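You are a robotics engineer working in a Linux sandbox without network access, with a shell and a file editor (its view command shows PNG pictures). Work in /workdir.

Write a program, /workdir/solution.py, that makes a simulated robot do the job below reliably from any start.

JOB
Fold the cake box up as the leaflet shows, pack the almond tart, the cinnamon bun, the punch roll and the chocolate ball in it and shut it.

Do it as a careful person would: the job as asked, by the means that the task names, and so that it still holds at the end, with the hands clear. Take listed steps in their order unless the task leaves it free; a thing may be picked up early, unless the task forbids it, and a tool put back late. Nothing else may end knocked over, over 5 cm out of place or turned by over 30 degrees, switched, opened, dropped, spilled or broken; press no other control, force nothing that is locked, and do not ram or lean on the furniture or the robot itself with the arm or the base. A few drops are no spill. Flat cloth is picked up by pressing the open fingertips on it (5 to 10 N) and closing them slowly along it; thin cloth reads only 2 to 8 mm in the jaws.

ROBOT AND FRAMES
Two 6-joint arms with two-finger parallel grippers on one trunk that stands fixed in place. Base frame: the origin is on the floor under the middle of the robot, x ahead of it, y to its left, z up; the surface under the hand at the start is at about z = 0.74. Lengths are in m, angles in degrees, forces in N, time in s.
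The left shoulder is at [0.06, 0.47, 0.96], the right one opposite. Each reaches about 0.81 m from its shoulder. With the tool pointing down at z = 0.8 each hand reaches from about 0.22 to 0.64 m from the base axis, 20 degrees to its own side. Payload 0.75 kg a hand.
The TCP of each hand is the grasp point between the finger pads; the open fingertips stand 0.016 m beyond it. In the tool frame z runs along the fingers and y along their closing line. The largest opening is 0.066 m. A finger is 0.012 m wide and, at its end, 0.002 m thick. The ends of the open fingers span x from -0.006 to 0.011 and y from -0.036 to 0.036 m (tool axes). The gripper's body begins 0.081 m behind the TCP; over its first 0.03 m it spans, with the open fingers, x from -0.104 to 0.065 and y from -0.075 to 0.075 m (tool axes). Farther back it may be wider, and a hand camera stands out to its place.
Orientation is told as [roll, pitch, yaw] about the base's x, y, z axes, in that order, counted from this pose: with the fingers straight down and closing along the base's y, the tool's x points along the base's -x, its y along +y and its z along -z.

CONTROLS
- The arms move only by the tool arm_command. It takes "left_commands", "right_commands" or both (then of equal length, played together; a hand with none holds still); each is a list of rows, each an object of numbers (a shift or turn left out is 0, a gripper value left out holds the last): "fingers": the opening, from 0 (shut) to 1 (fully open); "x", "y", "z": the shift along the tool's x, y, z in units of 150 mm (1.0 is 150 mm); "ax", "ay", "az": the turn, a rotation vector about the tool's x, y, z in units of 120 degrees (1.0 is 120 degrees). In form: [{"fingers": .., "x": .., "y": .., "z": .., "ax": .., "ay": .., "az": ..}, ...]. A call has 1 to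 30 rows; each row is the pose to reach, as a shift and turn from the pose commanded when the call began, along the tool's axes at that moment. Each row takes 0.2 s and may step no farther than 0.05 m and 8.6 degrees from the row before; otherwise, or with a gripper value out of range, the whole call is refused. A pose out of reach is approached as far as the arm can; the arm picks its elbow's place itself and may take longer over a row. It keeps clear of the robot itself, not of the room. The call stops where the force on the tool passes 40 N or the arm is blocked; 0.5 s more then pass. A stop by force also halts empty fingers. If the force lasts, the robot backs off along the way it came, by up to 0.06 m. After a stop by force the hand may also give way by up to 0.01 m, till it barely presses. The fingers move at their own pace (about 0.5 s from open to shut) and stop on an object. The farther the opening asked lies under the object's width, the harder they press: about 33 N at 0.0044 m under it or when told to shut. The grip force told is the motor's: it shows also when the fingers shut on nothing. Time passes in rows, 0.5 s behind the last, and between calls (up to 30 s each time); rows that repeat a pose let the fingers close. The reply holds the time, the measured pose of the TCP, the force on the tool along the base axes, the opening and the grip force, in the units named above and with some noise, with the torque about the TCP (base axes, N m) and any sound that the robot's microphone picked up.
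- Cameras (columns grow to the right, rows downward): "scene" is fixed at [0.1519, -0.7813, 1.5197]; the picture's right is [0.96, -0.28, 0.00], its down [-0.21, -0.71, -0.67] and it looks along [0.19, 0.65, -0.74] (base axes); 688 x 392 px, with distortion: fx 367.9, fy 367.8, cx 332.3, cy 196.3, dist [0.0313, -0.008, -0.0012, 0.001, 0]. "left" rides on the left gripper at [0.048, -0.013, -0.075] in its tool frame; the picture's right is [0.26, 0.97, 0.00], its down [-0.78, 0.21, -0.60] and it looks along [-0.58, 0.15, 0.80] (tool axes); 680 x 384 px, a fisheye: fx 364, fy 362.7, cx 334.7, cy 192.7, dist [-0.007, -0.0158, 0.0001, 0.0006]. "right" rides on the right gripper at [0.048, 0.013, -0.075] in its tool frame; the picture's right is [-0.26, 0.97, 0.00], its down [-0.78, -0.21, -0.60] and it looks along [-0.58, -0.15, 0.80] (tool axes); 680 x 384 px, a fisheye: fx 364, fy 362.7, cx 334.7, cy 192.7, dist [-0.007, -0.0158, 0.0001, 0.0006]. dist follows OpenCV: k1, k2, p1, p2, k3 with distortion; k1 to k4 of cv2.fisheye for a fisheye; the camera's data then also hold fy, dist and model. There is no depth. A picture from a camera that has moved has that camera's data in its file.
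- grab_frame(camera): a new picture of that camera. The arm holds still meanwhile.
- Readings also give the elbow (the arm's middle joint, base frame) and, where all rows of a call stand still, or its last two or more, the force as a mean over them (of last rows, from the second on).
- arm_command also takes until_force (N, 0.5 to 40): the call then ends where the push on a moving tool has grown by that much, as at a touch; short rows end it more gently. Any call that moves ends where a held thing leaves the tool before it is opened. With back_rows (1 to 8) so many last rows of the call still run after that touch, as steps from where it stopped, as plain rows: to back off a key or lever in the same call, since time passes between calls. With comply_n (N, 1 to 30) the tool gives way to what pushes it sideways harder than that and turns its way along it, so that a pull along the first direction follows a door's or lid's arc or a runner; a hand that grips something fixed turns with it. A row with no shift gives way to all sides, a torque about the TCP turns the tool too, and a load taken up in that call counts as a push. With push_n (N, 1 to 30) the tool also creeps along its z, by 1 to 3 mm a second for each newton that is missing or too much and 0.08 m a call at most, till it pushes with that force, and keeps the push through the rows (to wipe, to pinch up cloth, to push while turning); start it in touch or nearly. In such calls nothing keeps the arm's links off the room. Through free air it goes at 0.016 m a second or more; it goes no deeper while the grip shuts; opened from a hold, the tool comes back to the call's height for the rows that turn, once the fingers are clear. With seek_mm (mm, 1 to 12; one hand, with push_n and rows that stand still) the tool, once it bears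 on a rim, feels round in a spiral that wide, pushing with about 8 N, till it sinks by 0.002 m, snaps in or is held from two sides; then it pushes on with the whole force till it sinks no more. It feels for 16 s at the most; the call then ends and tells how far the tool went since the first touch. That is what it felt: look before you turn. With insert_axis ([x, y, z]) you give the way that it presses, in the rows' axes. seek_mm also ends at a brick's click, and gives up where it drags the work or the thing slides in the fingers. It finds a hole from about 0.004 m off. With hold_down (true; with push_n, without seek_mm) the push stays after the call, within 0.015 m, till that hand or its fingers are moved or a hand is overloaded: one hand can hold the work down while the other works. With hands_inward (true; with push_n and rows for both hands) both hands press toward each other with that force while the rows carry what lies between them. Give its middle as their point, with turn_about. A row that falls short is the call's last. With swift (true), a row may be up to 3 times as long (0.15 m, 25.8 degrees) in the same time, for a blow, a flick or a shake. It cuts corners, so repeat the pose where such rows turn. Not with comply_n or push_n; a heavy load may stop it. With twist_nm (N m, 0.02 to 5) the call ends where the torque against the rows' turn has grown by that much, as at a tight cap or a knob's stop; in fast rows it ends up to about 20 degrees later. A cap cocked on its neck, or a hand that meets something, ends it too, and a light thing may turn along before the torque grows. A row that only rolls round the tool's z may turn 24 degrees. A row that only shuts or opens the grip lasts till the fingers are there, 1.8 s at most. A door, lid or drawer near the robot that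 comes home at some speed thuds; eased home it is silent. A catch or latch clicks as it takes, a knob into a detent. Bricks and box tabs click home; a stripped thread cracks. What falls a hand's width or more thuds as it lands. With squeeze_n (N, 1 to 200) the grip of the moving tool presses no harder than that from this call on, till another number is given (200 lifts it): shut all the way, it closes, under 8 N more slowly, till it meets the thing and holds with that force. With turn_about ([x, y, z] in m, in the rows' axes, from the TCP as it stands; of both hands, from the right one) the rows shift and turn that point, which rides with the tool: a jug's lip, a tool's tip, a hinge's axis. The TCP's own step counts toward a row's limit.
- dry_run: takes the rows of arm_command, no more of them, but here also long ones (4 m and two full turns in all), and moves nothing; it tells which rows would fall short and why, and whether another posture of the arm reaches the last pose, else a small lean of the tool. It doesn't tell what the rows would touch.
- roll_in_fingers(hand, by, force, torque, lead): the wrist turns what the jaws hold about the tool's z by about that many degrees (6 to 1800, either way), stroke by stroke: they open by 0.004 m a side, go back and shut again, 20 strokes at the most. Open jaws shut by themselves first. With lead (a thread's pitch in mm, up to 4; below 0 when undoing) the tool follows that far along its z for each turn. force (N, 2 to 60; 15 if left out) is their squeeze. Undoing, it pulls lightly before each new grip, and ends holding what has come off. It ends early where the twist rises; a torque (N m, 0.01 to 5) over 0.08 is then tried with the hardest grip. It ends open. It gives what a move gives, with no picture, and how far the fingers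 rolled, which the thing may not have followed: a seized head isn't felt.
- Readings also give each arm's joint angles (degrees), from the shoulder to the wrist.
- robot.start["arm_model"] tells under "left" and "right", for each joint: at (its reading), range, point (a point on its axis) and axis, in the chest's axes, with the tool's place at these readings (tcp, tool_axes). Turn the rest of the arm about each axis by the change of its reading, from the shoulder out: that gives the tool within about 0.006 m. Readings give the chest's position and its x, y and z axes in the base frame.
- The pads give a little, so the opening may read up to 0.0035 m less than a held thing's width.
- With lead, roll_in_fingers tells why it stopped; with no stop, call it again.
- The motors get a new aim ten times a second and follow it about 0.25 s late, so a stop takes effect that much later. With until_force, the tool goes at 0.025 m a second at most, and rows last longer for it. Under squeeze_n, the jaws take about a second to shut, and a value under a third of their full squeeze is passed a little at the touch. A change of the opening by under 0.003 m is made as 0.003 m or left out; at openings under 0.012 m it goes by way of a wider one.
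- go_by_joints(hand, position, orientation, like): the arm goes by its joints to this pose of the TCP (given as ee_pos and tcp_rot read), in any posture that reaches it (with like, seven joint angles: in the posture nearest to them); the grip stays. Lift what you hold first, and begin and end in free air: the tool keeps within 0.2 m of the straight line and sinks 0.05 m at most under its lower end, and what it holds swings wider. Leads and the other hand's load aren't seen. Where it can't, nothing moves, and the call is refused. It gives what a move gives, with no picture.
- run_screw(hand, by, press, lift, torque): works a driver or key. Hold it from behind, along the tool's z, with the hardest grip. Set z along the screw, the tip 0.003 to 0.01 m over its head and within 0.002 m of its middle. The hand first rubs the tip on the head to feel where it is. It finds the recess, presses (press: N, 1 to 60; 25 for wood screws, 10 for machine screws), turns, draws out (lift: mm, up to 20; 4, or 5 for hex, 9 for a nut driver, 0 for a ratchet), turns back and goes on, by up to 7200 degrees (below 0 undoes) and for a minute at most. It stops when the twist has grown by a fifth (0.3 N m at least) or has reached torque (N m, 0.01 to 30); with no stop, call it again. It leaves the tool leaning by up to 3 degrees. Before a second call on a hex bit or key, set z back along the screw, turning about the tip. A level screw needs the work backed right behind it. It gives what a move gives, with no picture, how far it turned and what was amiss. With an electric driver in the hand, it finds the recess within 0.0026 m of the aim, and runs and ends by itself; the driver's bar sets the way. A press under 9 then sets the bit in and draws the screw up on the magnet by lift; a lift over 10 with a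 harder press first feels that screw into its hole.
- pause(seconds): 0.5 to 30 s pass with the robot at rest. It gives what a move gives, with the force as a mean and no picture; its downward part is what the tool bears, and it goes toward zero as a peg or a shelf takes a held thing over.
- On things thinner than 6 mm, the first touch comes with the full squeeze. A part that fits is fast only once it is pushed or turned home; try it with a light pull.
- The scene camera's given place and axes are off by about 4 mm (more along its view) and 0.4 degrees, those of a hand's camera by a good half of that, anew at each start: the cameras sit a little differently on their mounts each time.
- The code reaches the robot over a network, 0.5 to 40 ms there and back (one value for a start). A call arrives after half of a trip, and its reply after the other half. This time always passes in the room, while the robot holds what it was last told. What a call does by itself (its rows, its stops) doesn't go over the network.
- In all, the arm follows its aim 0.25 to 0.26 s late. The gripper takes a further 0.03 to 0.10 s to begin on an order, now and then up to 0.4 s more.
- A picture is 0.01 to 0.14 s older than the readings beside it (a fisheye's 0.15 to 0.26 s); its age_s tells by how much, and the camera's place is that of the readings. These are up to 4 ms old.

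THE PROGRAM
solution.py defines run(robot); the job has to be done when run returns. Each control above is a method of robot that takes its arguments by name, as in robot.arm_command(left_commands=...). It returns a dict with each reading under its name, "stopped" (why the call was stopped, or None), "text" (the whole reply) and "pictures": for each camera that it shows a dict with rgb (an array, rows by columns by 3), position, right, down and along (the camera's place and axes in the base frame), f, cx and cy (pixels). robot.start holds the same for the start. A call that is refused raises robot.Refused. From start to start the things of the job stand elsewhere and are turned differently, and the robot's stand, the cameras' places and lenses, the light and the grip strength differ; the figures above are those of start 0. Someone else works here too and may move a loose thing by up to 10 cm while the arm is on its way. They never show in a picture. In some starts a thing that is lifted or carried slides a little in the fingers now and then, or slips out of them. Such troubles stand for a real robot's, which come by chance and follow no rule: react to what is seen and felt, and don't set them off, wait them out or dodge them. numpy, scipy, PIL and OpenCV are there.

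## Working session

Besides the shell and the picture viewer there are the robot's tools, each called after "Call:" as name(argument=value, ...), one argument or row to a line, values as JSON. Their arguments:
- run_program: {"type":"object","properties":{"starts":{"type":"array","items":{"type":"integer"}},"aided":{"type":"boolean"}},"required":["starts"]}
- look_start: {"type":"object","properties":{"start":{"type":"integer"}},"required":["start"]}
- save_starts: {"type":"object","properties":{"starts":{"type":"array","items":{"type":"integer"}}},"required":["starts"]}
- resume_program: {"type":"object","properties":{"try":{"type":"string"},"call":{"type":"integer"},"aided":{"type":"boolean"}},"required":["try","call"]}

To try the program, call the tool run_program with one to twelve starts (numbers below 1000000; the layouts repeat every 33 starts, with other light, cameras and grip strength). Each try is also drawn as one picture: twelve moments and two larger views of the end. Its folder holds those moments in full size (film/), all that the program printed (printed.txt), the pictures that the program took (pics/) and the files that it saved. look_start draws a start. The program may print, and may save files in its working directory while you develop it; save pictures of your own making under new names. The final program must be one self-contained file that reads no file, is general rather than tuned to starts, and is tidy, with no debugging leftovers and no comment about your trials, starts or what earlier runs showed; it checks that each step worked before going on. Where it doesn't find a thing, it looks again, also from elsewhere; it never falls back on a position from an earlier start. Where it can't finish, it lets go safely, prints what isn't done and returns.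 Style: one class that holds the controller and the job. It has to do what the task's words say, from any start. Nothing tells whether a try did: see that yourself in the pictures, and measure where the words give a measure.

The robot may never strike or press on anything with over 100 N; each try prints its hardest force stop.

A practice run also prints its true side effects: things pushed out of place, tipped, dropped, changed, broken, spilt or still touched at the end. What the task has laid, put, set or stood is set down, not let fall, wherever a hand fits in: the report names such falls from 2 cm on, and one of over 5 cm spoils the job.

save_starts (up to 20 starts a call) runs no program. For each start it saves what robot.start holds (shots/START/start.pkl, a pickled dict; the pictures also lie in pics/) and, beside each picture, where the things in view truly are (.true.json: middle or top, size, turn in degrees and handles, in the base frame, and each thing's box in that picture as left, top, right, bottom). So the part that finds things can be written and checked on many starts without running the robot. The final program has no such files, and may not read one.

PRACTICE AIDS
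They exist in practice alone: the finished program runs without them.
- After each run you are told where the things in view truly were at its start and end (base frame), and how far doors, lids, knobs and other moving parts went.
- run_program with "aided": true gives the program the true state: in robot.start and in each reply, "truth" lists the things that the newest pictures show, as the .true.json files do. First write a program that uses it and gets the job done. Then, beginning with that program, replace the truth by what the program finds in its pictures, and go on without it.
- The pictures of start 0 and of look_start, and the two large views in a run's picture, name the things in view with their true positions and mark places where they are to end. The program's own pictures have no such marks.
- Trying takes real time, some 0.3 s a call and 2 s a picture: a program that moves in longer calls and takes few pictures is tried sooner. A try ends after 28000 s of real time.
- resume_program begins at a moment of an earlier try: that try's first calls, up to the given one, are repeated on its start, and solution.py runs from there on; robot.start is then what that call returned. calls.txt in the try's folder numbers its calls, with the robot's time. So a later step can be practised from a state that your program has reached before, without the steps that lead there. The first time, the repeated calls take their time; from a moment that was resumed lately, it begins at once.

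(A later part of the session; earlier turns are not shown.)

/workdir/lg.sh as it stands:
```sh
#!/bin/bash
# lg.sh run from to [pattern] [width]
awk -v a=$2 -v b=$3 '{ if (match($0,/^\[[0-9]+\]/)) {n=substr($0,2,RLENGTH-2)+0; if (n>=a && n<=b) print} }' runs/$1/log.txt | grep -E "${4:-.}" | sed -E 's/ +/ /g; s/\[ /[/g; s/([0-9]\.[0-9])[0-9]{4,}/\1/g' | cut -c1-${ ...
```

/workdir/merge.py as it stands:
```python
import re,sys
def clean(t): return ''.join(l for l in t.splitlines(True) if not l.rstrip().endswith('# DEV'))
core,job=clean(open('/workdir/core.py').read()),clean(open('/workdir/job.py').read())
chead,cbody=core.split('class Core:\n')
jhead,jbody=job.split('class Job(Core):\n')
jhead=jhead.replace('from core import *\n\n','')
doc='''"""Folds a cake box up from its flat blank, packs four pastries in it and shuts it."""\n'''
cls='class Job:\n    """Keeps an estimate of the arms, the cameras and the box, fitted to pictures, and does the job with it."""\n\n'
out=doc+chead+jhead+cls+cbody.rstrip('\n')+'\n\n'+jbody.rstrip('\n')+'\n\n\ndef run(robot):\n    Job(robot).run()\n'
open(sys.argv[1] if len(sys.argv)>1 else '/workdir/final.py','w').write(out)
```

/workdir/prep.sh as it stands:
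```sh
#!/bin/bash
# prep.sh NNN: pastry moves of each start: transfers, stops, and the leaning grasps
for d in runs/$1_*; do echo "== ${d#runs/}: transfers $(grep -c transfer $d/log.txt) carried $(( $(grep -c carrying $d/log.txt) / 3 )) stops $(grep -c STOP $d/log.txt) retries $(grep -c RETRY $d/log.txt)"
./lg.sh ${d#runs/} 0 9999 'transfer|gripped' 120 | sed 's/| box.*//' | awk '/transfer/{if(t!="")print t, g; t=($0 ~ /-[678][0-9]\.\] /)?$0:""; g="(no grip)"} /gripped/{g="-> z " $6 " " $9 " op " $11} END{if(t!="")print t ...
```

Call:
run_program(
  starts=[56,89,122,36,69,102,228,96,63,35],
  aided=true,
)

```text
start 56: the program ran to its end; ended at 112 s after 98 calls; force stops 0; side effects: none; picture: runs/108_start56/film.png
truly, at the start (base frame, m): cake box middle [0.309, -0.1, 0.741], turned 127.0 degrees; almond tart middle [0.516, 0.062, 0.752], turned 40.0 degrees; cake box inside top [0.308, -0.101, 0.742], turned 127.0 degrees; cinnamon bun middle [0.685, 0.146, 0.753], turned -47.0 degrees; punch roll middle [0.557, 0.194, 0.752], turned -79.0 degrees; chocolate ball middle [0.599, 0.107, 0.756], turned 108.0 degrees; cake box right front ear middle [0.336, 0.055, 0.741], turned to -0.0 degrees (shut 90.0, open 0.0); cake box inner wall middle [0.445, 0.001, 0.741], turned to -0.0 degrees (shut 90.0, open 0.0); cake box wall top middle [0.423, -0.016, 0.741], turned to -0.0 degrees (shut 90.0, open 0.0); cake box right side middle [0.244, -0.013, 0.741], turned to -0.0 degrees (shut 90.0, open 0.0); cake box back wall middle [0.219, -0.168, 0.741], turned to -0.0 degrees (shut 90.0, open 0.0); cake box front wall middle [0.4, -0.033, 0.741], turned to -0.0 degrees (shut 90.0, open 0.0); cake box right back ear middle [0.154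, -0.08, 0.741], turned to 0.0 degrees (shut 90.0, open 0.0); cake box left side middle [0.375, -0.188, 0.741], turned to -0.0 degrees (shut 90.0, open 0.0); cake box left back ear middle [0.284, -0.255, 0.741], turned to 0.0 degrees (shut 90.0, open 0.0); cake box lid middle [0.131, -0.233, 0.741], turned to 0.0 degrees (shut 90.0, open 0.0)
truly, at the end (base frame, m): cake box middle [0.309, -0.1, 0.741], turned 127.0 degrees; almond tart middle [0.554, 0.29, 0.752], turned 38.0 degrees; cake box inside top [0.308, -0.101, 0.742], turned 127.0 degrees; cinnamon bun middle [0.64, 0.348, 0.753], turned -47.0 degrees; punch roll middle [0.557, 0.194, 0.752], turned -79.0 degrees; chocolate ball middle [0.599, 0.107, 0.756], turned 108.0 degrees; cake box left lid wing middle [0.188, -0.316, 0.741], turned to 0.0 degrees (shut 90.0, open 0.0); cake box left back ear middle [0.284, -0.255, 0.741], turned to 0.0 degrees (shut 90.0, open 0.0); cake box leaflet middle [0.556, -0.344, 0.873], turned -145.0 degrees; cake box left side middle [0.375, -0.188, 0.741], turned to -0.0 degrees (shut 90.0, open 0.0); cake box lid middle [0.131, -0.233, 0.741], turned to 0.0 degrees (shut 90.0, open 0.0); cake box back wall middle [0.219, -0.168, 0.741], turned to -0.0 degrees (shut 90.0, open 0.0); cake box left front ear middle [0.466, -0.12, 0.741], turned to -0.0 degrees (shut 90.0, open 0.0)
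truly, parts that move: cake box right front ear turns from 90 (shut) to 0 (open) degrees: -0 at the start, -0 to -0 on the way, -0 at the end; cake box inner wall turns from 90 (shut) to 0 (open) degrees: -0 at the start, -0 to -0 on the way, -0 at the end; cake box wall top turns from 90 (shut) to 0 (open) degrees: -0 at the start, -0 to -0 on the way, -0 at the end; cake box right side turns from 90 (shut) to 0 (open) degrees: -0 at the start, -0 to -0 on the way, -0 at the end; cake box back wall turns from 90 (shut) to 0 (open) degrees: -0 at the start, -0 to -0 on the way, -0 at the end; cake box front wall turns from 90 (shut) to 0 (open) degrees: -0 at the start, -0 to -0 on the way, -0 at the end; cake box right back ear turns from 90 (shut) to 0 (open) degrees: 0 at the start, 0 to 0 on the way, 0 at the end; cake box left side turns from 90 (shut) to 0 (open) degrees: -0 at the start, -0 to -0 on the way, -0 at the end

start 89: the program ran to its end; ended at 180 s after 151 calls; force stops 0; side effects: none; picture: runs/108_start89/film.png
truly, at the start (base frame, m): cake box middle [0.309, -0.1, 0.741], turned 127.0 degrees; almond tart middle [0.516, 0.062, 0.752], turned 40.0 degrees; cake box inside top [0.308, -0.101, 0.742], turned 127.0 degrees; cinnamon bun middle [0.685, 0.146, 0.753], turned -47.0 degrees; punch roll middle [0.557, 0.194, 0.752], turned -79.0 degrees; chocolate ball middle [0.599, 0.107, 0.756], turned 108.0 degrees; cake box left side middle [0.375, -0.188, 0.741], turned to -0.0 degrees (shut 90.0, open 0.0); cake box back wall middle [0.219, -0.168, 0.741], turned to -0.0 degrees (shut 90.0, open 0.0); cake box front wall middle [0.4, -0.033, 0.741], turned to -0.0 degrees (shut 90.0, open 0.0); cake box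 left back ear middle [0.284, -0.255, 0.741], turned to 0.0 degrees (shut 90.0, open 0.0); cake box right side middle [0.244, -0.013, 0.741], turned to -0.0 degrees (shut 90.0, open 0.0); cake box left front ear middle [0.466, -0.12, 0.741], turned to -0.0 degrees (shut 90.0, open 0.0); cake box wall top middle [0.423, -0.016, 0.741], turned to -0.0 degrees (shut 90.0, open 0.0); cake box right back ear middle [0.154, -0.08, 0.741], turned to 0.0 degrees (shut 90.0, open 0.0); cake box inner wall middle [0.445, 0.001, 0.741], turned to -0.0 degrees (shut 90.0, open 0.0); cake box right front ear middle [0.336, 0.055, 0.741], turned to -0.0 degrees (shut 90.0, open 0.0)
truly, at the end (base frame, m): cake box middle [0.309, -0.101, 0.741], turned 127.0 degrees; almond tart middle [0.567, 0.29, 0.752], turned 45.0 degrees; cake box inside top [0.308, -0.102, 0.742], turned 127.0 degrees; cinnamon bun middle [0.638, 0.35, 0.753], turned -47.0 degrees; punch roll middle [0.557, 0.194, 0.752], turned -79.0 degrees; chocolate ball middle [0.599, 0.107, 0.756], turned 108.0 degrees; cake box left lid wing middle [0.188, -0.317, 0.741], turned to 0.0 degrees (shut 90.0, open 0.0); cake box left back ear middle [0.284, -0.256, 0.741], turned to -0.0 degrees (shut 90.0, open 0.0); cake box leaflet middle [0.556, -0.344, 0.873], turned -145.0 degrees; cake box left side middle [0.375, -0.189, 0.741], turned to 0.0 degrees (shut 90.0, open 0.0); cake box lid middle [0.131, -0.234, 0.741], turned to 0.0 degrees (shut 90.0, open 0.0); cake box back wall middle [0.219, -0.168, 0.741], turned to -0.0 degrees (shut 90.0, open 0.0); cake box left front ear middle [0.466, -0.121, 0.741], turned to 0.0 degrees (shut 90.0, open 0.0)
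truly, parts that move: cake box left side turns from 90 (shut) to 0 (open) degrees: -0 at the start, -0 to -0 on the way, 0 at the end; cake box back wall turns from 90 (shut) to 0 (open) degrees: -0 at the start, -0 to -0 on the way, -0 at the end; cake box front wall turns from 90 (shut) to 0 (open) degrees: -0 at the start, -0 to -0 on the way, -0 at the end; cake box left back ear turns from 90 (shut) to 0 (open) degrees: 0 at the start, 0 to 0 on the way, -0 at the end; cake box right side turns from 90 (shut) to 0 (open) degrees: -0 at the start, -0 to -0 on the way, 0 at the end; cake box left front ear turns from 90 (shut) to 0 (open) degrees: -0 at the start, -0 to -0 on the way, 0 at the end; cake box wall top turns from 90 (shut) to 0 (open) degrees: -0 at the start, -0 to -0 on the way, 0 at the end; cake box right back ear turns from 90 (shut) to 0 (open) degrees: 0 at the start, 0 to 0 on the way, 0 at the end

start 122: the program ran to its end; ended at 97 s after 93 calls; force stops 0; side effects: none; picture: runs/108_start122/film.png
truly, at the start (base frame, m): cake box middle [0.309, -0.1, 0.741], turned 127.0 degrees; almond tart middle [0.516, 0.062, 0.752], turned 40.0 degrees; cake box inside top [0.308, -0.101, 0.742], turned 127.0 degrees; cinnamon bun middle [0.685, 0.146, 0.753], turned -47.0 degrees; punch roll middle [0.557, 0.194, 0.752], turned -79.0 degrees; chocolate ball middle [0.599, 0.107, 0.756], turned 108.0 degrees; cake box left side middle [0.375, -0.188, 0.741], turned to -0.0 degrees (shut 90.0, open 0.0); cake box front wall middle [0.4, -0.033, 0.741], turned to -0.0 degrees (shut 90.0, open 0.0); cake box back wall middle [0.219, -0.168, 0.741], turned to -0.0 degrees (shut 90.0, open 0.0); cake box right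 side middle [0.244, -0.013, 0.741], turned to -0.0 degrees (shut 90.0, open 0.0); cake box wall top middle [0.423, -0.016, 0.741], turned to -0.0 degrees (shut 90.0, open 0.0); cake box left front ear middle [0.466, -0.12, 0.741], turned to -0.0 degrees (shut 90.0, open 0.0); cake box left back ear middle [0.284, -0.255, 0.741], turned to 0.0 degrees (shut 90.0, open 0.0); cake box inner wall middle [0.445, 0.001, 0.741], turned to -0.0 degrees (shut 90.0, open 0.0); cake box right front ear middle [0.336, 0.055, 0.741], turned to -0.0 degrees (shut 90.0, open 0.0); cake box right back ear middle [0.154, -0.08, 0.741], turned to 0.0 degrees (shut 90.0, open 0.0)
truly, at the end (base frame, m): cake box middle [0.309, -0.1, 0.741], turned 127.0 degrees; almond tart middle [0.546, 0.108, 0.752], turned 41.0 degrees; cake box inside top [0.308, -0.101, 0.742], turned 127.0 degrees; cinnamon bun middle [0.589, 0.279, 0.753], turned -48.0 degrees; punch roll middle [0.557, 0.194, 0.752], turned -79.0 degrees; chocolate ball middle [0.599, 0.107, 0.756], turned 108.0 degrees; cake box left lid wing middle [0.188, -0.316, 0.741], turned to 0.0 degrees (shut 90.0, open 0.0); cake box left back ear middle [0.284, -0.255, 0.741], turned to 0.0 degrees (shut 90.0, open 0.0); cake box leaflet middle [0.556, -0.344, 0.873], turned -145.0 degrees; cake box left side middle [0.375, -0.188, 0.741], turned to -0.0 degrees (shut 90.0, open 0.0); cake box lid middle [0.131, -0.233, 0.741], turned to 0.0 degrees (shut 90.0, open 0.0); cake box back wall middle [0.219, -0.168, 0.741], turned to -0.0 degrees (shut 90.0, open 0.0); cake box left front ear middle [0.466, -0.12, 0.741], turned to -0.0 degrees (shut 90.0, open 0.0)
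truly, parts that move: cake box left side turns from 90 (shut) to 0 (open) degrees: -0 at the start, -0 to -0 on the way, -0 at the end; cake box front wall turns from 90 (shut) to 0 (open) degrees: -0 at the start, -0 to -0 on the way, -0 at the end; cake box back wall turns from 90 (shut) to 0 (open) degrees: -0 at the start, -0 to -0 on the way, -0 at the end; cake box right side turns from 90 (shut) to 0 (open) degrees: -0 at the start, -0 to -0 on the way, -0 at the end; cake box wall top turns from 90 (shut) to 0 (open) degrees: -0 at the start, -0 to -0 on the way, -0 at the end; cake box left front ear turns from 90 (shut) to 0 (open) degrees: -0 at the start, -0 to -0 on the way, -0 at the end; cake box left back ear turns from 90 (shut) to 0 (open) degrees: 0 at the start, 0 to 0 on the way, 0 at the end; cake box inner wall turns from 90 (shut) to 0 (open) degrees: -0 at the start, -0 to -0 on the way, -0 at the end

start 36: the program ran to its end; ended at 247 s after 202 calls; force stops 0; side effects: none; picture: runs/108_start36/film.png
truly, at the start (base frame, m): cake box middle [0.319, -0.183, 0.741], turned 137.0 degrees; almond tart middle [0.658, -0.099, 0.752], turned -138.0 degrees; cake box inside top [0.318, -0.183, 0.742], turned 137.0 degrees; cinnamon bun middle [0.52, -0.003, 0.753], turned 117.0 degrees; punch roll middle [0.492, 0.069, 0.752], turned -145.0 degrees; chocolate ball middle [0.556, -0.103, 0.756], turned -136.0 degrees; cake box left side middle [0.399, -0.257, 0.741], turned to -0.0 degrees (shut 90.0, open 0.0); cake box left back ear middle [0.322, -0.339, 0.741], turned to 0.0 degrees (shut 90.0, open 0.0); cake box back wall middle [0.241, -0.265, 0.741], turned to -0.0 degrees (shut 90.0, open 0.0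); cake box right front ear middle [0.317, -0.025, 0.741], turned to -0.0 degrees (shut 90.0, open 0.0); cake box left front ear middle [0.476, -0.174, 0.741], turned to -0.0 degrees (shut 90.0, open 0.0); cake box front wall middle [0.396, -0.1, 0.741], turned to -0.0 degrees (shut 90.0, open 0.0); cake box right side middle [0.239, -0.108, 0.741], turned to -0.0 degrees (shut 90.0, open 0.0); cake box leaflet middle [0.493, -0.472, 0.873], turned -126.0 degrees; cake box wall top middle [0.415, -0.079, 0.741], turned to -0.0 degrees (shut 90.0, open 0.0); cake box right back ear middle [0.162, -0.19, 0.741], turned to 0.0 degrees (shut 90.0, open 0.0)
truly, at the end (base frame, m): cake box middle [0.319, -0.183, 0.741], turned 137.0 degrees; almond tart middle [0.598, 0.187, 0.752], turned -141.0 degrees; cake box inside top [0.318, -0.183, 0.742], turned 137.0 degrees; cinnamon bun middle [0.573, 0.128, 0.753], turned 121.0 degrees; punch roll middle [0.522, 0.18, 0.753], turned -145.0 degrees; chocolate ball middle [0.564, 0.235, 0.756], turned -135.0 degrees; cake box leaflet middle [0.493, -0.472, 0.873], turned -126.0 degrees; cake box left lid wing middle [0.238, -0.417, 0.741], turned to 0.0 degrees (shut 90.0, open 0.0); cake box left back ear middle [0.322, -0.339, 0.741], turned to 0.0 degrees (shut 90.0, open 0.0); cake box lid middle [0.167, -0.345, 0.741], turned to 0.0 degrees (shut 90.0, open 0.0); cake box back wall middle [0.241, -0.265, 0.741], turned to -0.0 degrees (shut 90.0, open 0.0); cake box left side middle [0.399, -0.257, 0.741], turned to -0.0 degrees (shut 90.0, open 0.0); cake box right back ear middle [0.162, -0.19, 0.741], turned to 0.0 degrees (shut 90.0, open 0.0); cake box left front ear middle [0.476, -0.174, 0.741], turned to -0.0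 degrees (shut 90.0, open 0.0); cake box right side middle [0.239, -0.108, 0.741], turned to -0.0 degrees (shut 90.0, open 0.0); cake box front wall middle [0.396, -0.1, 0.741], turned to -0.0 degrees (shut 90.0, open 0.0)
truly, parts that move: cake box left side turns from 90 (shut) to 0 (open) degrees: -0 at the start, -0 to -0 on the way, -0 at the end; cake box left back ear turns from 90 (shut) to 0 (open) degrees: 0 at the start, 0 to 0 on the way, 0 at the end; cake box back wall turns from 90 (shut) to 0 (open) degrees: -0 at the start, -0 to -0 on the way, -0 at the end; cake box right front ear turns from 90 (shut) to 0 (open) degrees: -0 at the start, -0 to -0 on the way, -0 at the end; cake box left front ear turns from 90 (shut) to 0 (open) degrees: -0 at the start, -0 to -0 on the way, -0 at the end; cake box front wall turns from 90 (shut) to 0 (open) degrees: -0 at the start, -0 to -0 on the way, -0 at the end; cake box right side turns from 90 (shut) to 0 (open) degrees: -0 at the start, -0 to -0 on the way, -0 at the end; cake box wall top turns from 90 (shut) to 0 (open) degrees: -0 at the start, -0 to -0 on the way, -0 at the end

start 69: the program ran to its end; ended at 214 s after 172 calls; force stops 0; side effects: none; picture: runs/108_start69/film.png
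truly, at the start (base frame, m): cake box middle [0.319, -0.183, 0.741], turned 137.0 degrees; almond tart middle [0.658, -0.099, 0.752], turned -138.0 degrees; cake box inside top [0.318, -0.183, 0.742], turned 137.0 degrees; cinnamon bun middle [0.52, -0.003, 0.753], turned 117.0 degrees; punch roll middle [0.492, 0.069, 0.752], turned -145.0 degrees; chocolate ball middle [0.556, -0.103, 0.756], turned -136.0 degrees; cake box right front ear middle [0.317, -0.025, 0.741], turned to -0.0 degrees (shut 90.0, open 0.0); cake box left side middle [0.399, -0.257, 0.741], turned to -0.0 degrees (shut 90.0, open 0.0); cake box front wall middle [0.396, -0.1, 0.741], turned to -0.0 degrees (shut 90.0, open 0.0); cake box left front ear middle [0.476, -0.174, 0.741], turned to -0.0 degrees (shut 90.0, open 0.0); cake box back wall middle [0.241, -0.265, 0.741], turned to -0.0 degrees (shut 90.0, open 0.0); cake box inner wall middle [0.434, -0.059, 0.741], turned to -0.0 degrees (shut 90.0, open 0.0); cake box left back ear middle [0.322, -0.339, 0.741], turned to 0.0 degrees (shut 90.0, open 0.0); cake box wall top middle [0.415, -0.079, 0.741], turned to -0.0 degrees (shut 90.0, open 0.0); cake box right side middle [0.239, -0.108, 0.741], turned to -0.0 degrees (shut 90.0, open 0.0); cake box right back ear middle [0.162, -0.19, 0.741], turned to 0.0 degrees (shut 90.0, open 0.0)
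truly, at the end (base frame, m): cake box middle [0.319, -0.183, 0.741], turned 137.0 degrees; almond tart middle [0.582, 0.221, 0.752], turned -140.0 degrees; cake box inside top [0.318, -0.183, 0.742], turned 137.0 degrees; cinnamon bun middle [0.584, 0.123, 0.753], turned 118.0 degrees; punch roll middle [0.519, 0.178, 0.753], turned -145.0 degrees; chocolate ball middle [0.624, 0.171, 0.756], turned -135.0 degrees; cake box leaflet middle [0.493, -0.472, 0.873], turned -126.0 degrees; cake box left lid wing middle [0.238, -0.417, 0.741], turned to -0.0 degrees (shut 90.0, open 0.0); cake box left back ear middle [0.322, -0.339, 0.741], turned to 0.0 degrees (shut 90.0, open 0.0); cake box lid middle [0.167, -0.345, 0.741], turned to 0.0 degrees (shut 90.0, open 0.0); cake box back wall middle [0.241, -0.265, 0.741], turned to 0.0 degrees (shut 90.0, open 0.0); cake box left side middle [0.399, -0.257, 0.741], turned to -0.0 degrees (shut 90.0, open 0.0); cake box right back ear middle [0.162, -0.19, 0.741], turned to 0.0 degrees (shut 90.0, open 0.0); cake box left front ear middle [0.476, -0.174, 0.741], turned to -0.0 degrees (shut 90.0, open 0.0); cake box right side middle [0.239, -0.108, 0.741], turned to 0.0 degrees (shut 90.0, open 0.0); cake box front wall middle [0.396, -0.1, 0.741], turned to -0.0 degrees (shut 90.0, open 0.0)
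truly, parts that move: cake box right front ear turns from 90 (shut) to 0 (open) degrees: -0 at the start, -0 to -0 on the way, 0 at the end; cake box left side turns from 90 (shut) to 0 (open) degrees: -0 at the start, -0 to -0 on the way, -0 at the end; cake box front wall turns from 90 (shut) to 0 (open) degrees: -0 at the start, -0 to -0 on the way, -0 at the end; cake box left front ear turns from 90 (shut) to 0 (open) degrees: -0 at the start, -0 to -0 on the way, -0 at the end; cake box back wall turns from 90 (shut) to 0 (open) degrees: -0 at the start, -0 to -0 on the way, 0 at the end; cake box inner wall turns from 90 (shut) to 0 (open) degrees: -0 at the start, -0 to -0 on the way, 0 at the end; cake box left back ear turns from 90 (shut) to 0 (open) degrees: 0 at the start, 0 to 0 on the way, 0 at the end; cake box wall top turns from 90 (shut) to 0 (open) degrees: -0 at the start, -0 to -0 on the way, -0 at the end

start 102: the program ran to its end; ended at 216 s after 173 calls; force stops 0; side effects: none; picture: runs/108_start102/film.png
truly, at the start (base frame, m): cake box middle [0.319, -0.183, 0.741], turned 137.0 degrees; almond tart middle [0.658, -0.099, 0.752], turned -138.0 degrees; cake box inside top [0.318, -0.183, 0.742], turned 137.0 degrees; cinnamon bun middle [0.52, -0.003, 0.753], turned 117.0 degrees; punch roll middle [0.492, 0.069, 0.752], turned -145.0 degrees; chocolate ball middle [0.556, -0.103, 0.756], turned -136.0 degrees; cake box leaflet middle [0.493, -0.472, 0.873], turned -126.0 degrees; cake box left side middle [0.399, -0.257, 0.741], turned to -0.0 degrees (shut 90.0, open 0.0); cake box left back ear middle [0.322, -0.339, 0.741], turned to 0.0 degrees (shut 90.0, open 0.0); cake box left front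 ear middle [0.476, -0.174, 0.741], turned to -0.0 degrees (shut 90.0, open 0.0); cake box right front ear middle [0.317, -0.025, 0.741], turned to -0.0 degrees (shut 90.0, open 0.0); cake box back wall middle [0.241, -0.265, 0.741], turned to -0.0 degrees (shut 90.0, open 0.0); cake box front wall middle [0.396, -0.1, 0.741], turned to -0.0 degrees (shut 90.0, open 0.0); cake box wall top middle [0.415, -0.079, 0.741], turned to -0.0 degrees (shut 90.0, open 0.0); cake box right side middle [0.239, -0.108, 0.741], turned to -0.0 degrees (shut 90.0, open 0.0); cake box inner wall middle [0.434, -0.059, 0.741], turned to -0.0 degrees (shut 90.0, open 0.0)
truly, at the end (base frame, m): cake box middle [0.319, -0.183, 0.741], turned 137.0 degrees; almond tart middle [0.573, 0.128, 0.752], turned -128.0 degrees; cake box inside top [0.318, -0.183, 0.742], turned 137.0 degrees; cinnamon bun middle [0.595, 0.198, 0.753], turned 116.0 degrees; punch roll middle [0.52, 0.191, 0.753], turned -145.0 degrees; chocolate ball middle [0.564, 0.248, 0.756], turned -135.0 degrees; cake box leaflet middle [0.493, -0.472, 0.873], turned -126.0 degrees; cake box left lid wing middle [0.238, -0.417, 0.741], turned to 0.0 degrees (shut 90.0, open 0.0); cake box left back ear middle [0.322, -0.339, 0.741], turned to 0.0 degrees (shut 90.0, open 0.0); cake box lid middle [0.167, -0.345, 0.741], turned to 0.0 degrees (shut 90.0, open 0.0); cake box back wall middle [0.241, -0.265, 0.741], turned to -0.0 degrees (shut 90.0, open 0.0); cake box left side middle [0.399, -0.257, 0.741], turned to -0.0 degrees (shut 90.0, open 0.0); cake box right back ear middle [0.162, -0.19, 0.741], turned to 0.0 degrees (shut 90.0, open 0.0); cake box left front ear middle [0.476, -0.174, 0.741], turned to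 -0.0 degrees (shut 90.0, open 0.0); cake box right side middle [0.239, -0.108, 0.741], turned to -0.0 degrees (shut 90.0, open 0.0); cake box front wall middle [0.396, -0.1, 0.741], turned to -0.0 degrees (shut 90.0, open 0.0)
truly, parts that move: cake box left side turns from 90 (shut) to 0 (open) degrees: -0 at the start, -0 to -0 on the way, -0 at the end; cake box left back ear turns from 90 (shut) to 0 (open) degrees: 0 at the start, 0 to 0 on the way, 0 at the end; cake box left front ear turns from 90 (shut) to 0 (open) degrees: -0 at the start, -0 to -0 on the way, -0 at the end; cake box right front ear turns from 90 (shut) to 0 (open) degrees: -0 at the start, -0 to -0 on the way, -0 at the end; cake box back wall turns from 90 (shut) to 0 (open) degrees: -0 at the start, -0 to -0 on the way, -0 at the end; cake box front wall turns from 90 (shut) to 0 (open) degrees: -0 at the start, -0 to -0 on the way, -0 at the end; cake box wall top turns from 90 (shut) to 0 (open) degrees: -0 at the start, -0 to -0 on the way, -0 at the end; cake box right side turns from 90 (shut) to 0 (open) degrees: -0 at the start, -0 to -0 on the way, -0 at the end

start 228: the program ran to its end; ended at 173 s after 153 calls; force stops 0; side effects: none; picture: runs/108_start228/film.png
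truly, at the start (base frame, m): cake box middle [0.333, -0.13, 0.741], turned 138.0 degrees; almond tart middle [0.466, -0.026, 0.754], turned -95.0 degrees; cake box inside top [0.332, -0.131, 0.742], turned 138.0 degrees; cinnamon bun middle [0.573, -0.009, 0.753], turned -43.0 degrees; punch roll middle [0.678, 0.13, 0.752], turned 117.0 degrees; chocolate ball middle [0.542, 0.1, 0.756], turned -70.0 degrees; cake box left side middle [0.414, -0.203, 0.741], turned to 0.0 degrees (shut 90.0, open 0.0); cake box left front ear middle [0.49, -0.118, 0.741], turned to 0.0 degrees (shut 90.0, open 0.0); cake box front wall middle [0.409, -0.046, 0.741], turned to -0.0 degrees (shut 90.0, open 0.0); cake box left back ear middle [0.339, -0.286, 0.741], turned to 0.0 degrees (shut 90.0, open 0.0); cake box back wall middle [0.257, -0.214, 0.741], turned to -0.0 degrees (shut 90.0, open 0.0); cake box leaflet middle [0.557, -0.321, 0.873], turned -135.0 degrees; cake box wall top middle [0.428, -0.025, 0.741], turned to 0.0 degrees (shut 90.0, open 0.0); cake box right side middle [0.252, -0.056, 0.741], turned to -0.0 degrees (shut 90.0, open 0.0); cake box inner wall middle [0.447, -0.004, 0.741], turned to 0.0 degrees (shut 90.0, open 0.0); cake box right front ear middle [0.328, 0.028, 0.741], turned to -0.0 degrees (shut 90.0, open 0.0)
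truly, at the end (base frame, m): cake box middle [0.336, -0.131, 0.741], turned 137.0 degrees; almond tart middle [0.528, 0.175, 0.752], turned -94.0 degrees; cake box inside top [0.335, -0.131, 0.742], turned 137.0 degrees; cinnamon bun middle [0.47, 0.215, 0.753], turned -39.0 degrees; punch roll middle [0.536, 0.246, 0.752], turned 133.0 degrees; chocolate ball middle [0.584, 0.206, 0.756], turned -69.0 degrees; cake box left lid wing middle [0.257, -0.365, 0.741], turned to 0.0 degrees (shut 90.0, open 0.0); cake box left back ear middle [0.34, -0.287, 0.741], turned to 0.0 degrees (shut 90.0, open 0.0); cake box lid middle [0.185, -0.295, 0.741], turned to 0.0 degrees (shut 90.0, open 0.0); cake box leaflet middle [0.557, -0.321, 0.873], turned -135.0 degrees; cake box lid flap middle [0.114, -0.372, 0.741], turned to 0.0 degrees (shut 90.0, open 0.0); cake box back wall middle [0.259, -0.214, 0.741], turned to -0.0 degrees (shut 90.0, open 0.0); cake box left side middle [0.416, -0.205, 0.741], turned to 0.0 degrees (shut 90.0, open 0.0); cake box right lid wing middle [0.108, -0.229, 0.741], turned to 0.0 degrees (shut 90.0, open 0.0); cake box right back ear middle [0.179, -0.14, 0.741], turned to 0.0 degrees (shut 90.0, open 0.0)
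truly, parts that move: cake box left side turns from 90 (shut) to 0 (open) degrees: 0 at the start, 0 to 0 on the way, 0 at the end; cake box left front ear turns from 90 (shut) to 0 (open) degrees: 0 at the start, 0 to 0 on the way, 0 at the end; cake box front wall turns from 90 (shut) to 0 (open) degrees: -0 at the start, -0 to 0.1 on the way, 0.1 at the end; cake box left back ear turns from 90 (shut) to 0 (open) degrees: 0 at the start, 0 to 0 on the way, 0 at the end; cake box back wall turns from 90 (shut) to 0 (open) degrees: -0 at the start, -0 to -0 on the way, -0 at the end; cake box wall top turns from 90 (shut) to 0 (open) degrees: 0 at the start, -0.1 to 0 on the way, -0.1 at the end; cake box right side turns from 90 (shut) to 0 (open) degrees: -0 at the start, -0 to -0 on the way, 0 at the end; cake box inner wall turns from 90 (shut) to 0 (open) degrees: 0 at the start, 0 to 0.1 on the way, 0.1 at the end

start 96: the program ran to its end; ended at 170 s after 155 calls; force stops 0; side effects: none; picture: runs/108_start96/film.png
truly, at the start (base frame, m): cake box middle [0.333, -0.13, 0.741], turned 138.0 degrees; almond tart middle [0.466, -0.026, 0.754], turned -95.0 degrees; cake box inside top [0.332, -0.131, 0.742], turned 138.0 degrees; cinnamon bun middle [0.573, -0.009, 0.753], turned -43.0 degrees; punch roll middle [0.678, 0.13, 0.752], turned 117.0 degrees; chocolate ball middle [0.542, 0.1, 0.756], turned -70.0 degrees; cake box right front ear middle [0.328, 0.028, 0.741], turned to -0.0 degrees (shut 90.0, open 0.0); cake box back wall middle [0.257, -0.214, 0.741], turned to -0.0 degrees (shut 90.0, open 0.0); cake box inner wall middle [0.447, -0.004, 0.741], turned to 0.0 degrees (shut 90.0, open 0.0); cake box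 wall top middle [0.428, -0.025, 0.741], turned to 0.0 degrees (shut 90.0, open 0.0); cake box left side middle [0.414, -0.203, 0.741], turned to 0.0 degrees (shut 90.0, open 0.0); cake box front wall middle [0.409, -0.046, 0.741], turned to -0.0 degrees (shut 90.0, open 0.0); cake box left back ear middle [0.339, -0.286, 0.741], turned to 0.0 degrees (shut 90.0, open 0.0); cake box right side middle [0.252, -0.056, 0.741], turned to -0.0 degrees (shut 90.0, open 0.0); cake box right back ear middle [0.177, -0.14, 0.741], turned to 0.0 degrees (shut 90.0, open 0.0); cake box lid middle [0.184, -0.295, 0.741], turned to 0.0 degrees (shut 90.0, open 0.0)
truly, at the end (base frame, m): cake box middle [0.336, -0.131, 0.741], turned 137.0 degrees; almond tart middle [0.528, 0.17, 0.752], turned -93.0 degrees; cake box inside top [0.335, -0.132, 0.742], turned 137.0 degrees; cinnamon bun middle [0.467, 0.221, 0.753], turned -43.0 degrees; punch roll middle [0.537, 0.251, 0.753], turned 121.0 degrees; chocolate ball middle [0.589, 0.2, 0.756], turned -71.0 degrees; cake box left lid wing middle [0.257, -0.366, 0.741], turned to 0.0 degrees (shut 90.0, open 0.0); cake box left back ear middle [0.34, -0.288, 0.741], turned to 0.0 degrees (shut 90.0, open 0.0); cake box lid middle [0.185, -0.295, 0.741], turned to 0.0 degrees (shut 90.0, open 0.0); cake box leaflet middle [0.557, -0.321, 0.873], turned -135.0 degrees; cake box lid flap middle [0.114, -0.373, 0.741], turned to 0.0 degrees (shut 90.0, open 0.0); cake box back wall middle [0.259, -0.215, 0.741], turned to -0.0 degrees (shut 90.0, open 0.0); cake box left side middle [0.417, -0.206, 0.741], turned to 0.0 degrees (shut 90.0, open 0.0); cake box right lid wing middle [0.108, -0.23, 0.741], turned to 0.0 degrees (shut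 90.0, open 0.0); cake box right back ear middle [0.179, -0.14, 0.741], turned to 0.0 degrees (shut 90.0, open 0.0)
truly, parts that move: cake box right front ear turns from 90 (shut) to 0 (open) degrees: -0 at the start, -0 to -0 on the way, -0 at the end; cake box back wall turns from 90 (shut) to 0 (open) degrees: -0 at the start, -0 to -0 on the way, -0 at the end; cake box inner wall turns from 90 (shut) to 0 (open) degrees: 0 at the start, 0 to 0 on the way, 0 at the end; cake box wall top turns from 90 (shut) to 0 (open) degrees: 0 at the start, 0 to 0 on the way, -0 at the end; cake box left side turns from 90 (shut) to 0 (open) degrees: 0 at the start, 0 to 0 on the way, 0 at the end; cake box front wall turns from 90 (shut) to 0 (open) degrees: -0 at the start, -0 to -0 on the way, 0 at the end; cake box left back ear turns from 90 (shut) to 0 (open) degrees: 0 at the start, 0 to 0 on the way, 0 at the end; cake box right side turns from 90 (shut) to 0 (open) degrees: -0 at the start, -0 to -0 on the way, -0 at the end

start 63: the program ran to its end; ended at 184 s after 164 calls; force stops 0; side effects: none; picture: runs/108_start63/film.png
truly, at the start (base frame, m): cake box middle [0.333, -0.13, 0.741], turned 138.0 degrees; almond tart middle [0.466, -0.026, 0.754], turned -95.0 degrees; cake box inside top [0.332, -0.131, 0.742], turned 138.0 degrees; cinnamon bun middle [0.573, -0.009, 0.753], turned -43.0 degrees; punch roll middle [0.678, 0.13, 0.752], turned 117.0 degrees; chocolate ball middle [0.542, 0.1, 0.756], turned -70.0 degrees; cake box left side middle [0.414, -0.203, 0.741], turned to 0.0 degrees (shut 90.0, open 0.0); cake box left back ear middle [0.339, -0.286, 0.741], turned to 0.0 degrees (shut 90.0, open 0.0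); cake box back wall middle [0.257, -0.214, 0.741], turned to -0.0 degrees (shut 90.0, open 0.0); cake box leaflet middle [0.557, -0.321, 0.873], turned -135.0 degrees; cake box left front ear middle [0.49, -0.118, 0.741], turned to 0.0 degrees (shut 90.0, open 0.0); cake box front wall middle [0.409, -0.046, 0.741], turned to -0.0 degrees (shut 90.0, open 0.0); cake box right side middle [0.252, -0.056, 0.741], turned to -0.0 degrees (shut 90.0, open 0.0); cake box left lid wing middle [0.256, -0.365, 0.741], turned to 0.0 degrees (shut 90.0, open 0.0); cake box right back ear middle [0.177, -0.14, 0.741], turned to 0.0 degrees (shut 90.0, open 0.0); cake box wall top middle [0.428, -0.025, 0.741], turned to 0.0 degrees (shut 90.0, open 0.0)
truly, at the end (base frame, m): cake box middle [0.339, -0.134, 0.741], turned 137.0 degrees; almond tart middle [0.551, 0.163, 0.752], turned -93.0 degrees; cake box inside top [0.339, -0.135, 0.742], turned 137.0 degrees; cinnamon bun middle [0.569, 0.302, 0.753], turned -44.0 degrees; punch roll middle [0.528, 0.233, 0.753], turned 120.0 degrees; chocolate ball middle [0.606, 0.243, 0.756], turned -71.0 degrees; cake box left lid wing middle [0.258, -0.368, 0.741], turned to 0.0 degrees (shut 90.0, open 0.0); cake box left back ear middle [0.342, -0.291, 0.741], turned to 0.0 degrees (shut 90.0, open 0.0); cake box lid middle [0.187, -0.297, 0.741], turned to 0.0 degrees (shut 90.0, open 0.0); cake box leaflet middle [0.557, -0.321, 0.873], turned -135.0 degrees; cake box back wall middle [0.262, -0.217, 0.741], turned to -0.0 degrees (shut 90.0, open 0.0); cake box lid flap middle [0.115, -0.374, 0.741], turned to 0.0 degrees (shut 90.0, open 0.0); cake box left side middle [0.419, -0.209, 0.741], turned to 0.0 degrees (shut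 90.0, open 0.0); cake box right lid wing middle [0.111, -0.231, 0.741], turned to 0.0 degrees (shut 90.0, open 0.0); cake box right back ear middle [0.183, -0.142, 0.741], turned to 0.0 degrees (shut 90.0, open 0.0)
truly, parts that move: cake box left side turns from 90 (shut) to 0 (open) degrees: 0 at the start, 0 to 0 on the way, 0 at the end; cake box left back ear turns from 90 (shut) to 0 (open) degrees: 0 at the start, 0 to 0 on the way, 0 at the end; cake box back wall turns from 90 (shut) to 0 (open) degrees: -0 at the start, -0 to -0 on the way, -0 at the end; cake box left front ear turns from 90 (shut) to 0 (open) degrees: 0 at the start, 0 to 0 on the way, 0 at the end; cake box front wall turns from 90 (shut) to 0 (open) degrees: -0 at the start, -0 to -0 on the way, 0 at the end; cake box right side turns from 90 (shut) to 0 (open) degrees: -0 at the start, -0 to -0 on the way, 0 at the end; cake box left lid wing turns from 90 (shut) to 0 (open) degrees: 0 at the start, 0 to 0 on the way, 0 at the end; cake box right back ear turns from 90 (shut) to 0 (open) degrees: 0 at the start, 0 to 0 on the way, 0 at the end

start 35: the program ran to its end; ended at 209 s after 194 calls; force stops 0; side effects: none; picture: runs/108_start35/film.png
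truly, at the start (base frame, m): cake box middle [0.383, -0.293, 0.741], turned 131.0 degrees; almond tart middle [0.511, -0.059, 0.752], turned -165.0 degrees; cake box inside top [0.383, -0.293, 0.742], turned 131.0 degrees; cinnamon bun middle [0.345, 0.038, 0.753], turned -76.0 degrees; punch roll middle [0.334, -0.075, 0.752], turned 93.0 degrees; chocolate ball middle [0.645, -0.131, 0.756], turned -16.0 degrees; cake box back wall middle [0.298, -0.367, 0.741], turned to -0.0 degrees (shut 90.0, open 0.0); cake box left back ear middle [0.371, -0.449, 0.741], turned to 0.0 degrees (shut 90.0, open 0.0); cake box right back ear middle [0.227, -0.284, 0.741], turned to 0.0 degrees (shut 90.0, open 0.0); cake box left side middle [0.456, -0.375, 0.741], turned to -0.0 degrees (shut 90.0, open 0.0); cake box right side middle [0.311, -0.21, 0.741], turned to -0.0 degrees (shut 90.0, open 0.0); cake box leaflet middle [0.525, -0.481, 0.873], turned -136.0 degrees; cake box right front ear middle [0.397, -0.135, 0.741], turned to -0.0 degrees (shut 90.0, open 0.0); cake box lid middle [0.216, -0.439, 0.741], turned to 0.0 degrees (shut 90.0, open 0.0); cake box front wall middle [0.469, -0.218, 0.741], turned to -0.0 degrees (shut 90.0, open 0.0); cake box left lid wing middle [0.279, -0.518, 0.741], turned to 0.0 degrees (shut 90.0, open 0.0)
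truly, at the end (base frame, m): cake box middle [0.383, -0.293, 0.741], turned 131.0 degrees; almond tart middle [0.569, 0.135, 0.752], turned -167.0 degrees; cake box inside top [0.383, -0.293, 0.742], turned 131.0 degrees; cinnamon bun middle [0.624, 0.082, 0.753], turned -76.0 degrees; punch roll middle [0.509, 0.192, 0.753], turned 92.0 degrees; chocolate ball middle [0.509, 0.122, 0.756], turned -14.0 degrees; cake box back wall middle [0.298, -0.367, 0.741], turned to -0.0 degrees (shut 90.0, open 0.0); cake box left back ear middle [0.371, -0.449, 0.741], turned to 0.0 degrees (shut 90.0, open 0.0); cake box lid middle [0.216, -0.439, 0.741], turned to 0.0 degrees (shut 90.0, open 0.0); cake box leaflet middle [0.525, -0.481, 0.873], turned -136.0 degrees; cake box left lid wing middle [0.279, -0.518, 0.741], turned to 0.0 degrees (shut 90.0, open 0.0); cake box right back ear middle [0.227, -0.284, 0.741], turned to 0.0 degrees (shut 90.0, open 0.0); cake box right lid wing middle [0.147, -0.366, 0.741], turned to 0.0 degrees (shut 90.0, open 0.0); cake box left side middle [0.456, -0.375, 0.741], turned to -0.0 degrees (shut 90.0, open 0.0); cake box right side middle [0.311, -0.21, 0.741], turned to -0.0 degrees (shut 90.0, open 0.0); cake box lid flap middle [0.136, -0.509, 0.741], turned to 0.0 degrees (shut 90.0, open 0.0)
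truly, parts that move: cake box back wall turns from 90 (shut) to 0 (open) degrees: -0 at the start, -0 to -0 on the way, -0 at the end; cake box left back ear turns from 90 (shut) to 0 (open) degrees: 0 at the start, 0 to 0 on the way, 0 at the end; cake box right back ear turns from 90 (shut) to 0 (open) degrees: 0 at the start, 0 to 0 on the way, 0 at the end; cake box left side turns from 90 (shut) to 0 (open) degrees: -0 at the start, -0 to -0 on the way, -0 at the end; cake box right side turns from 90 (shut) to 0 (open) degrees: -0 at the start, -0 to -0 on the way, -0 at the end; cake box right front ear turns from 90 (shut) to 0 (open) degrees: -0 at the start, -0 to -0 on the way, -0 at the end; cake box lid turns from 90 (shut) to 0 (open) degrees: 0 at the start, 0 to 0 on the way, 0 at the end; cake box front wall turns from 90 (shut) to 0 (open) degrees: -0 at the start, -0 to -0 on the way, -0 at the end
```

```bash
cd /workdir && cp sol_104.py solution.py; ./prep.sh 108 ' -([67][0-9]|8[0-4])\.\] '
```

```text
== 108_start102: transfers 6 carried 6 stops 0 retries 0
[75] almond tart right [657.2 -94.2 41.8] [390. 60.] [-63. 6. -78.] 66 -> z 8.5] 6.6] op 35.1
== 108_start122: transfers 2 carried 1 stops 0 retries 0
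[72] cinnamon bun left [685.8 149.4 0. ] [590. 280.] [-62. 9. -78.] 66 -> z 9.2] 5.5] op 46.5
== 108_start228: transfers 5 carried 5 stops 0 retries 0
[46] punch roll left [679.2 124.9 -62.7] [540. 240.] [63. 2. -78.] 47.0 -> z 5.7] 5.3] op 23.2
[89] cinnamon bun right [573.7 -10.9 0. ] [340. 30.] [-59. -3. -81.] 66 -> z 4.1] 5.6] op 46.4
== 108_start35: transfers 6 carried 6 stops 0 retries 0
== 108_start36: transfers 8 carried 7 stops 0 retries 0
[75] almond tart right [659.4 -95.8 42.2] [360. 20.] [-62. -11. -78.] 66 -> z 4.7] 9.3] op 39.5
== 108_start56: transfers 2 carried 2 stops 0 retries 0
[77] cinnamon bun left [686.7 149.5 0. ] [640. 350.] [-63. 3. -78.] 66 -> z 7.4] 6.1] op 50.1
== 108_start63: transfers 5 carried 5 stops 0 retries 0
[54] punch roll left [678.9 127.4 -62.6] [530. 230.] [-60. 20. -78.] 43.9 -> z 11.4] 6.6] op 23.4
[96] cinnamon bun right [574.1 -9.8 0. ] [340. 30.] [-59. -3. -81.] 66 -> z 5.2] 6.6] op 47.4
== 108_start69: transfers 6 carried 6 stops 0 retries 0
[75] almond tart right [657.6 -98.4 40.7] [360. 20.] [-58. -9. -81.] 66 -> z 5.3] 8.4] op 38.8
[154] chocolate ball left [356.9 17.7 0. ] [620. 170.] [59. -3. -81.] 60.0 -> z 5.2] 6.7] op 37.3
== 108_start89: transfers 4 carried 3 stops 0 retries 0
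[130] cinnamon bun left [687.2 148.7 0. ] [640. 350.] [-63. 3. -78.] 66 -> z 7. -432.4 op op
== 108_start96: transfers 5 carried 5 stops 0 retries 0
[46] punch roll left [680.6 130. -62.9] [540. 250.] [-59. 21. -78.] 43.6 -> z 10.4] 5.9] op 22.6
[89] cinnamon bun right [576.4 -8.1 0. ] [340. 30.] [-59. -3. -81.] 66 -> z 5. -252.1 op op
```

```bash
cd /workdir && cp core.py core_v19.py && cp job.py job_v19.py && python3 merge.py solution.py && python3 -m py_compile solution.py && cmp solution.py cand.py; wc solution.py sol_104.py; diff sol_104.py solution.py | head -400
```

```text
  1779  12496  95774 solution.py
  1757  12261  94263 sol_104.py
  3536  24757 190037 total
24c24
< BODY = np.array([(x, y, z) for x, z in ((65, -70), (-104, -81)) for y in (-28, 28)])
---
> BODY = np.array([(x, s * y, z) for x, y, z in ((65, 28, -70), (22, 75, -76), (-22, 75, -76), (-104, 28, -81)) for s in (1, -1)])
641a642,646
>     def glides(self, hand, p, shift, R):
>         """Whether a hand can shift a pose in a straight line with its wrist bent and short of its stop."""
>         path = [self.joints_for(hand, p + share * shift, R) for share in np.linspace(0, 1, 14)]
>         return all(q is not None and q[4] > 10 and abs(q[5]) < 168 for q in path)
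> 
1487c1492,1494
<             hand, other = HANDS[::1 if stretch('left', target) < max(690, stretch('right', target)) else -1]
---
>             # Close to the robot a hand has no room to lean toward its shoulder.
>             reach = 690 if target[0] > 280 else 575
>             hand, other = HANDS[::1 if stretch('left', target) < max(reach, stretch('right', target)) else -1]
1535c1542,1546
<         axes = [EY] if centre[0] < 270 else [turn(EZ, swing) @ outward for swing in (0, 30, -30)]
---
>         axes = [EY] if centre[0] < 270 else [turn(EZ, swing) @ outward for swing in (0, 15, -15, 30, -30)]
>         leans = [turn(axis, lean) for lean, axis in product(range(3, 52, 3), axes)]
> 
>         def tilt_cost(tool):
>             return 120 * abs(tool[2, 1]) + np.interp(np.degrees(np.arccos(-tool[2, 2])), (0, 36, 51), (0, 18, 60))
1538,1539c1549,1550
<             for lean, axis in product(range(0, 52, 3), axes):
<                 R = turn(axis, lean) @ np.c_[np.cross(across, -EZ), across, -EZ]
---
>             upright = np.c_[np.cross(across, -EZ), across, -EZ]
>             for R in [upright, *sorted(leans @ upright, key=tilt_cost)]:
1546,1548c1557,1559
<                     low = [centre + s * (gap / 2 + 9) * across for s in (1, -1)] + list(body[body[:, 2] < TABLE + 38])
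<                     room = min(self.room(at + way, name) for at in low for way in (0, shift))
<                     cost = 120 * slant + 0.5 * lean + 4 * max(20 - room, 0) + (0 if is_round else abs(spin % 180 - 90)) \
---
>                     low = [centre + s * (gap / 2 + 9) * across for s in (1, -1)] + list(body[body[:, 2] < TABLE + 42])
>                     room = min(self.room(at + way, name) + 2.5 * max(at[2] - TABLE - 26, 0) for at in low for way in (0, shift))
>                     cost = tilt_cost(R) + 4 * max(20 - room, 0) + (0 if is_round else abs(spin % 180 - 90)) \
1587c1598
<             here, R = self.tool(hand)
---
>             here, (p, R, _) = self.tool(hand)[0], grasp
1588a1600
>             # A pastry that is still held goes back to where it came from, since that place is free.
1589a1602
>                 passed = [pose for pose in way[:-2] if np.linalg.norm((pose[0] - p)[:2]) < np.linalg.norm((here - p)[:2]) + 10]
1591c1604,1605
<                     self.move(hand, [(np.r_[here[:2], way[-1][0][2]], R, 0)], speed=8, wait=1)
---
>                     self.move(hand, [(*pose, 0) for pose in (*passed[::-1], (p + 8 * EZ, R), (p + EZ, R))], speed=12, wait=1)
>                     self.places[name][:2] = p[:2]
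1614c1628,1632
<         for spot in spots[:24:3] + spots[24:120:12]:
---
>         plans = []
>         for spot in spots[:24:3] + spots[24:480:12]:
>             # A place that is not as good is only worth taking for the sake of a better grasp.
>             if any(plan[0] <= cost(spot) for plan in plans):
>                 break
1619,1620c1637,1639
<             for _, p, R, gap in grasps[attempt:] + grasps[:attempt]:
<                 if self.reaches(hand, p + shift, R):
---
>             grasps = grasps[attempt:] + grasps[:attempt]
>             for price, p, R, gap in grasps:
>                 if self.glides(hand, p + 40 * EZ, shift, R) and self.reaches(hand, p + shift, R):
1622,1624c1641,1646
<                     self.transfer(hand, name, (p, R, gap), way, spot)
<                     return True
<         raise Trouble(f'there is no room for the {name} within reach')
---
>                     plans.append((cost(spot) + 3 * (price - grasps[0][0]), (p, R, gap), way, spot))
>                     break
>         if not plans:
>             raise Trouble(f'there is no room for the {name} within reach')
>         self.transfer(hand, name, *min(plans, key=lambda plan: plan[0])[1:])
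>         return True
```

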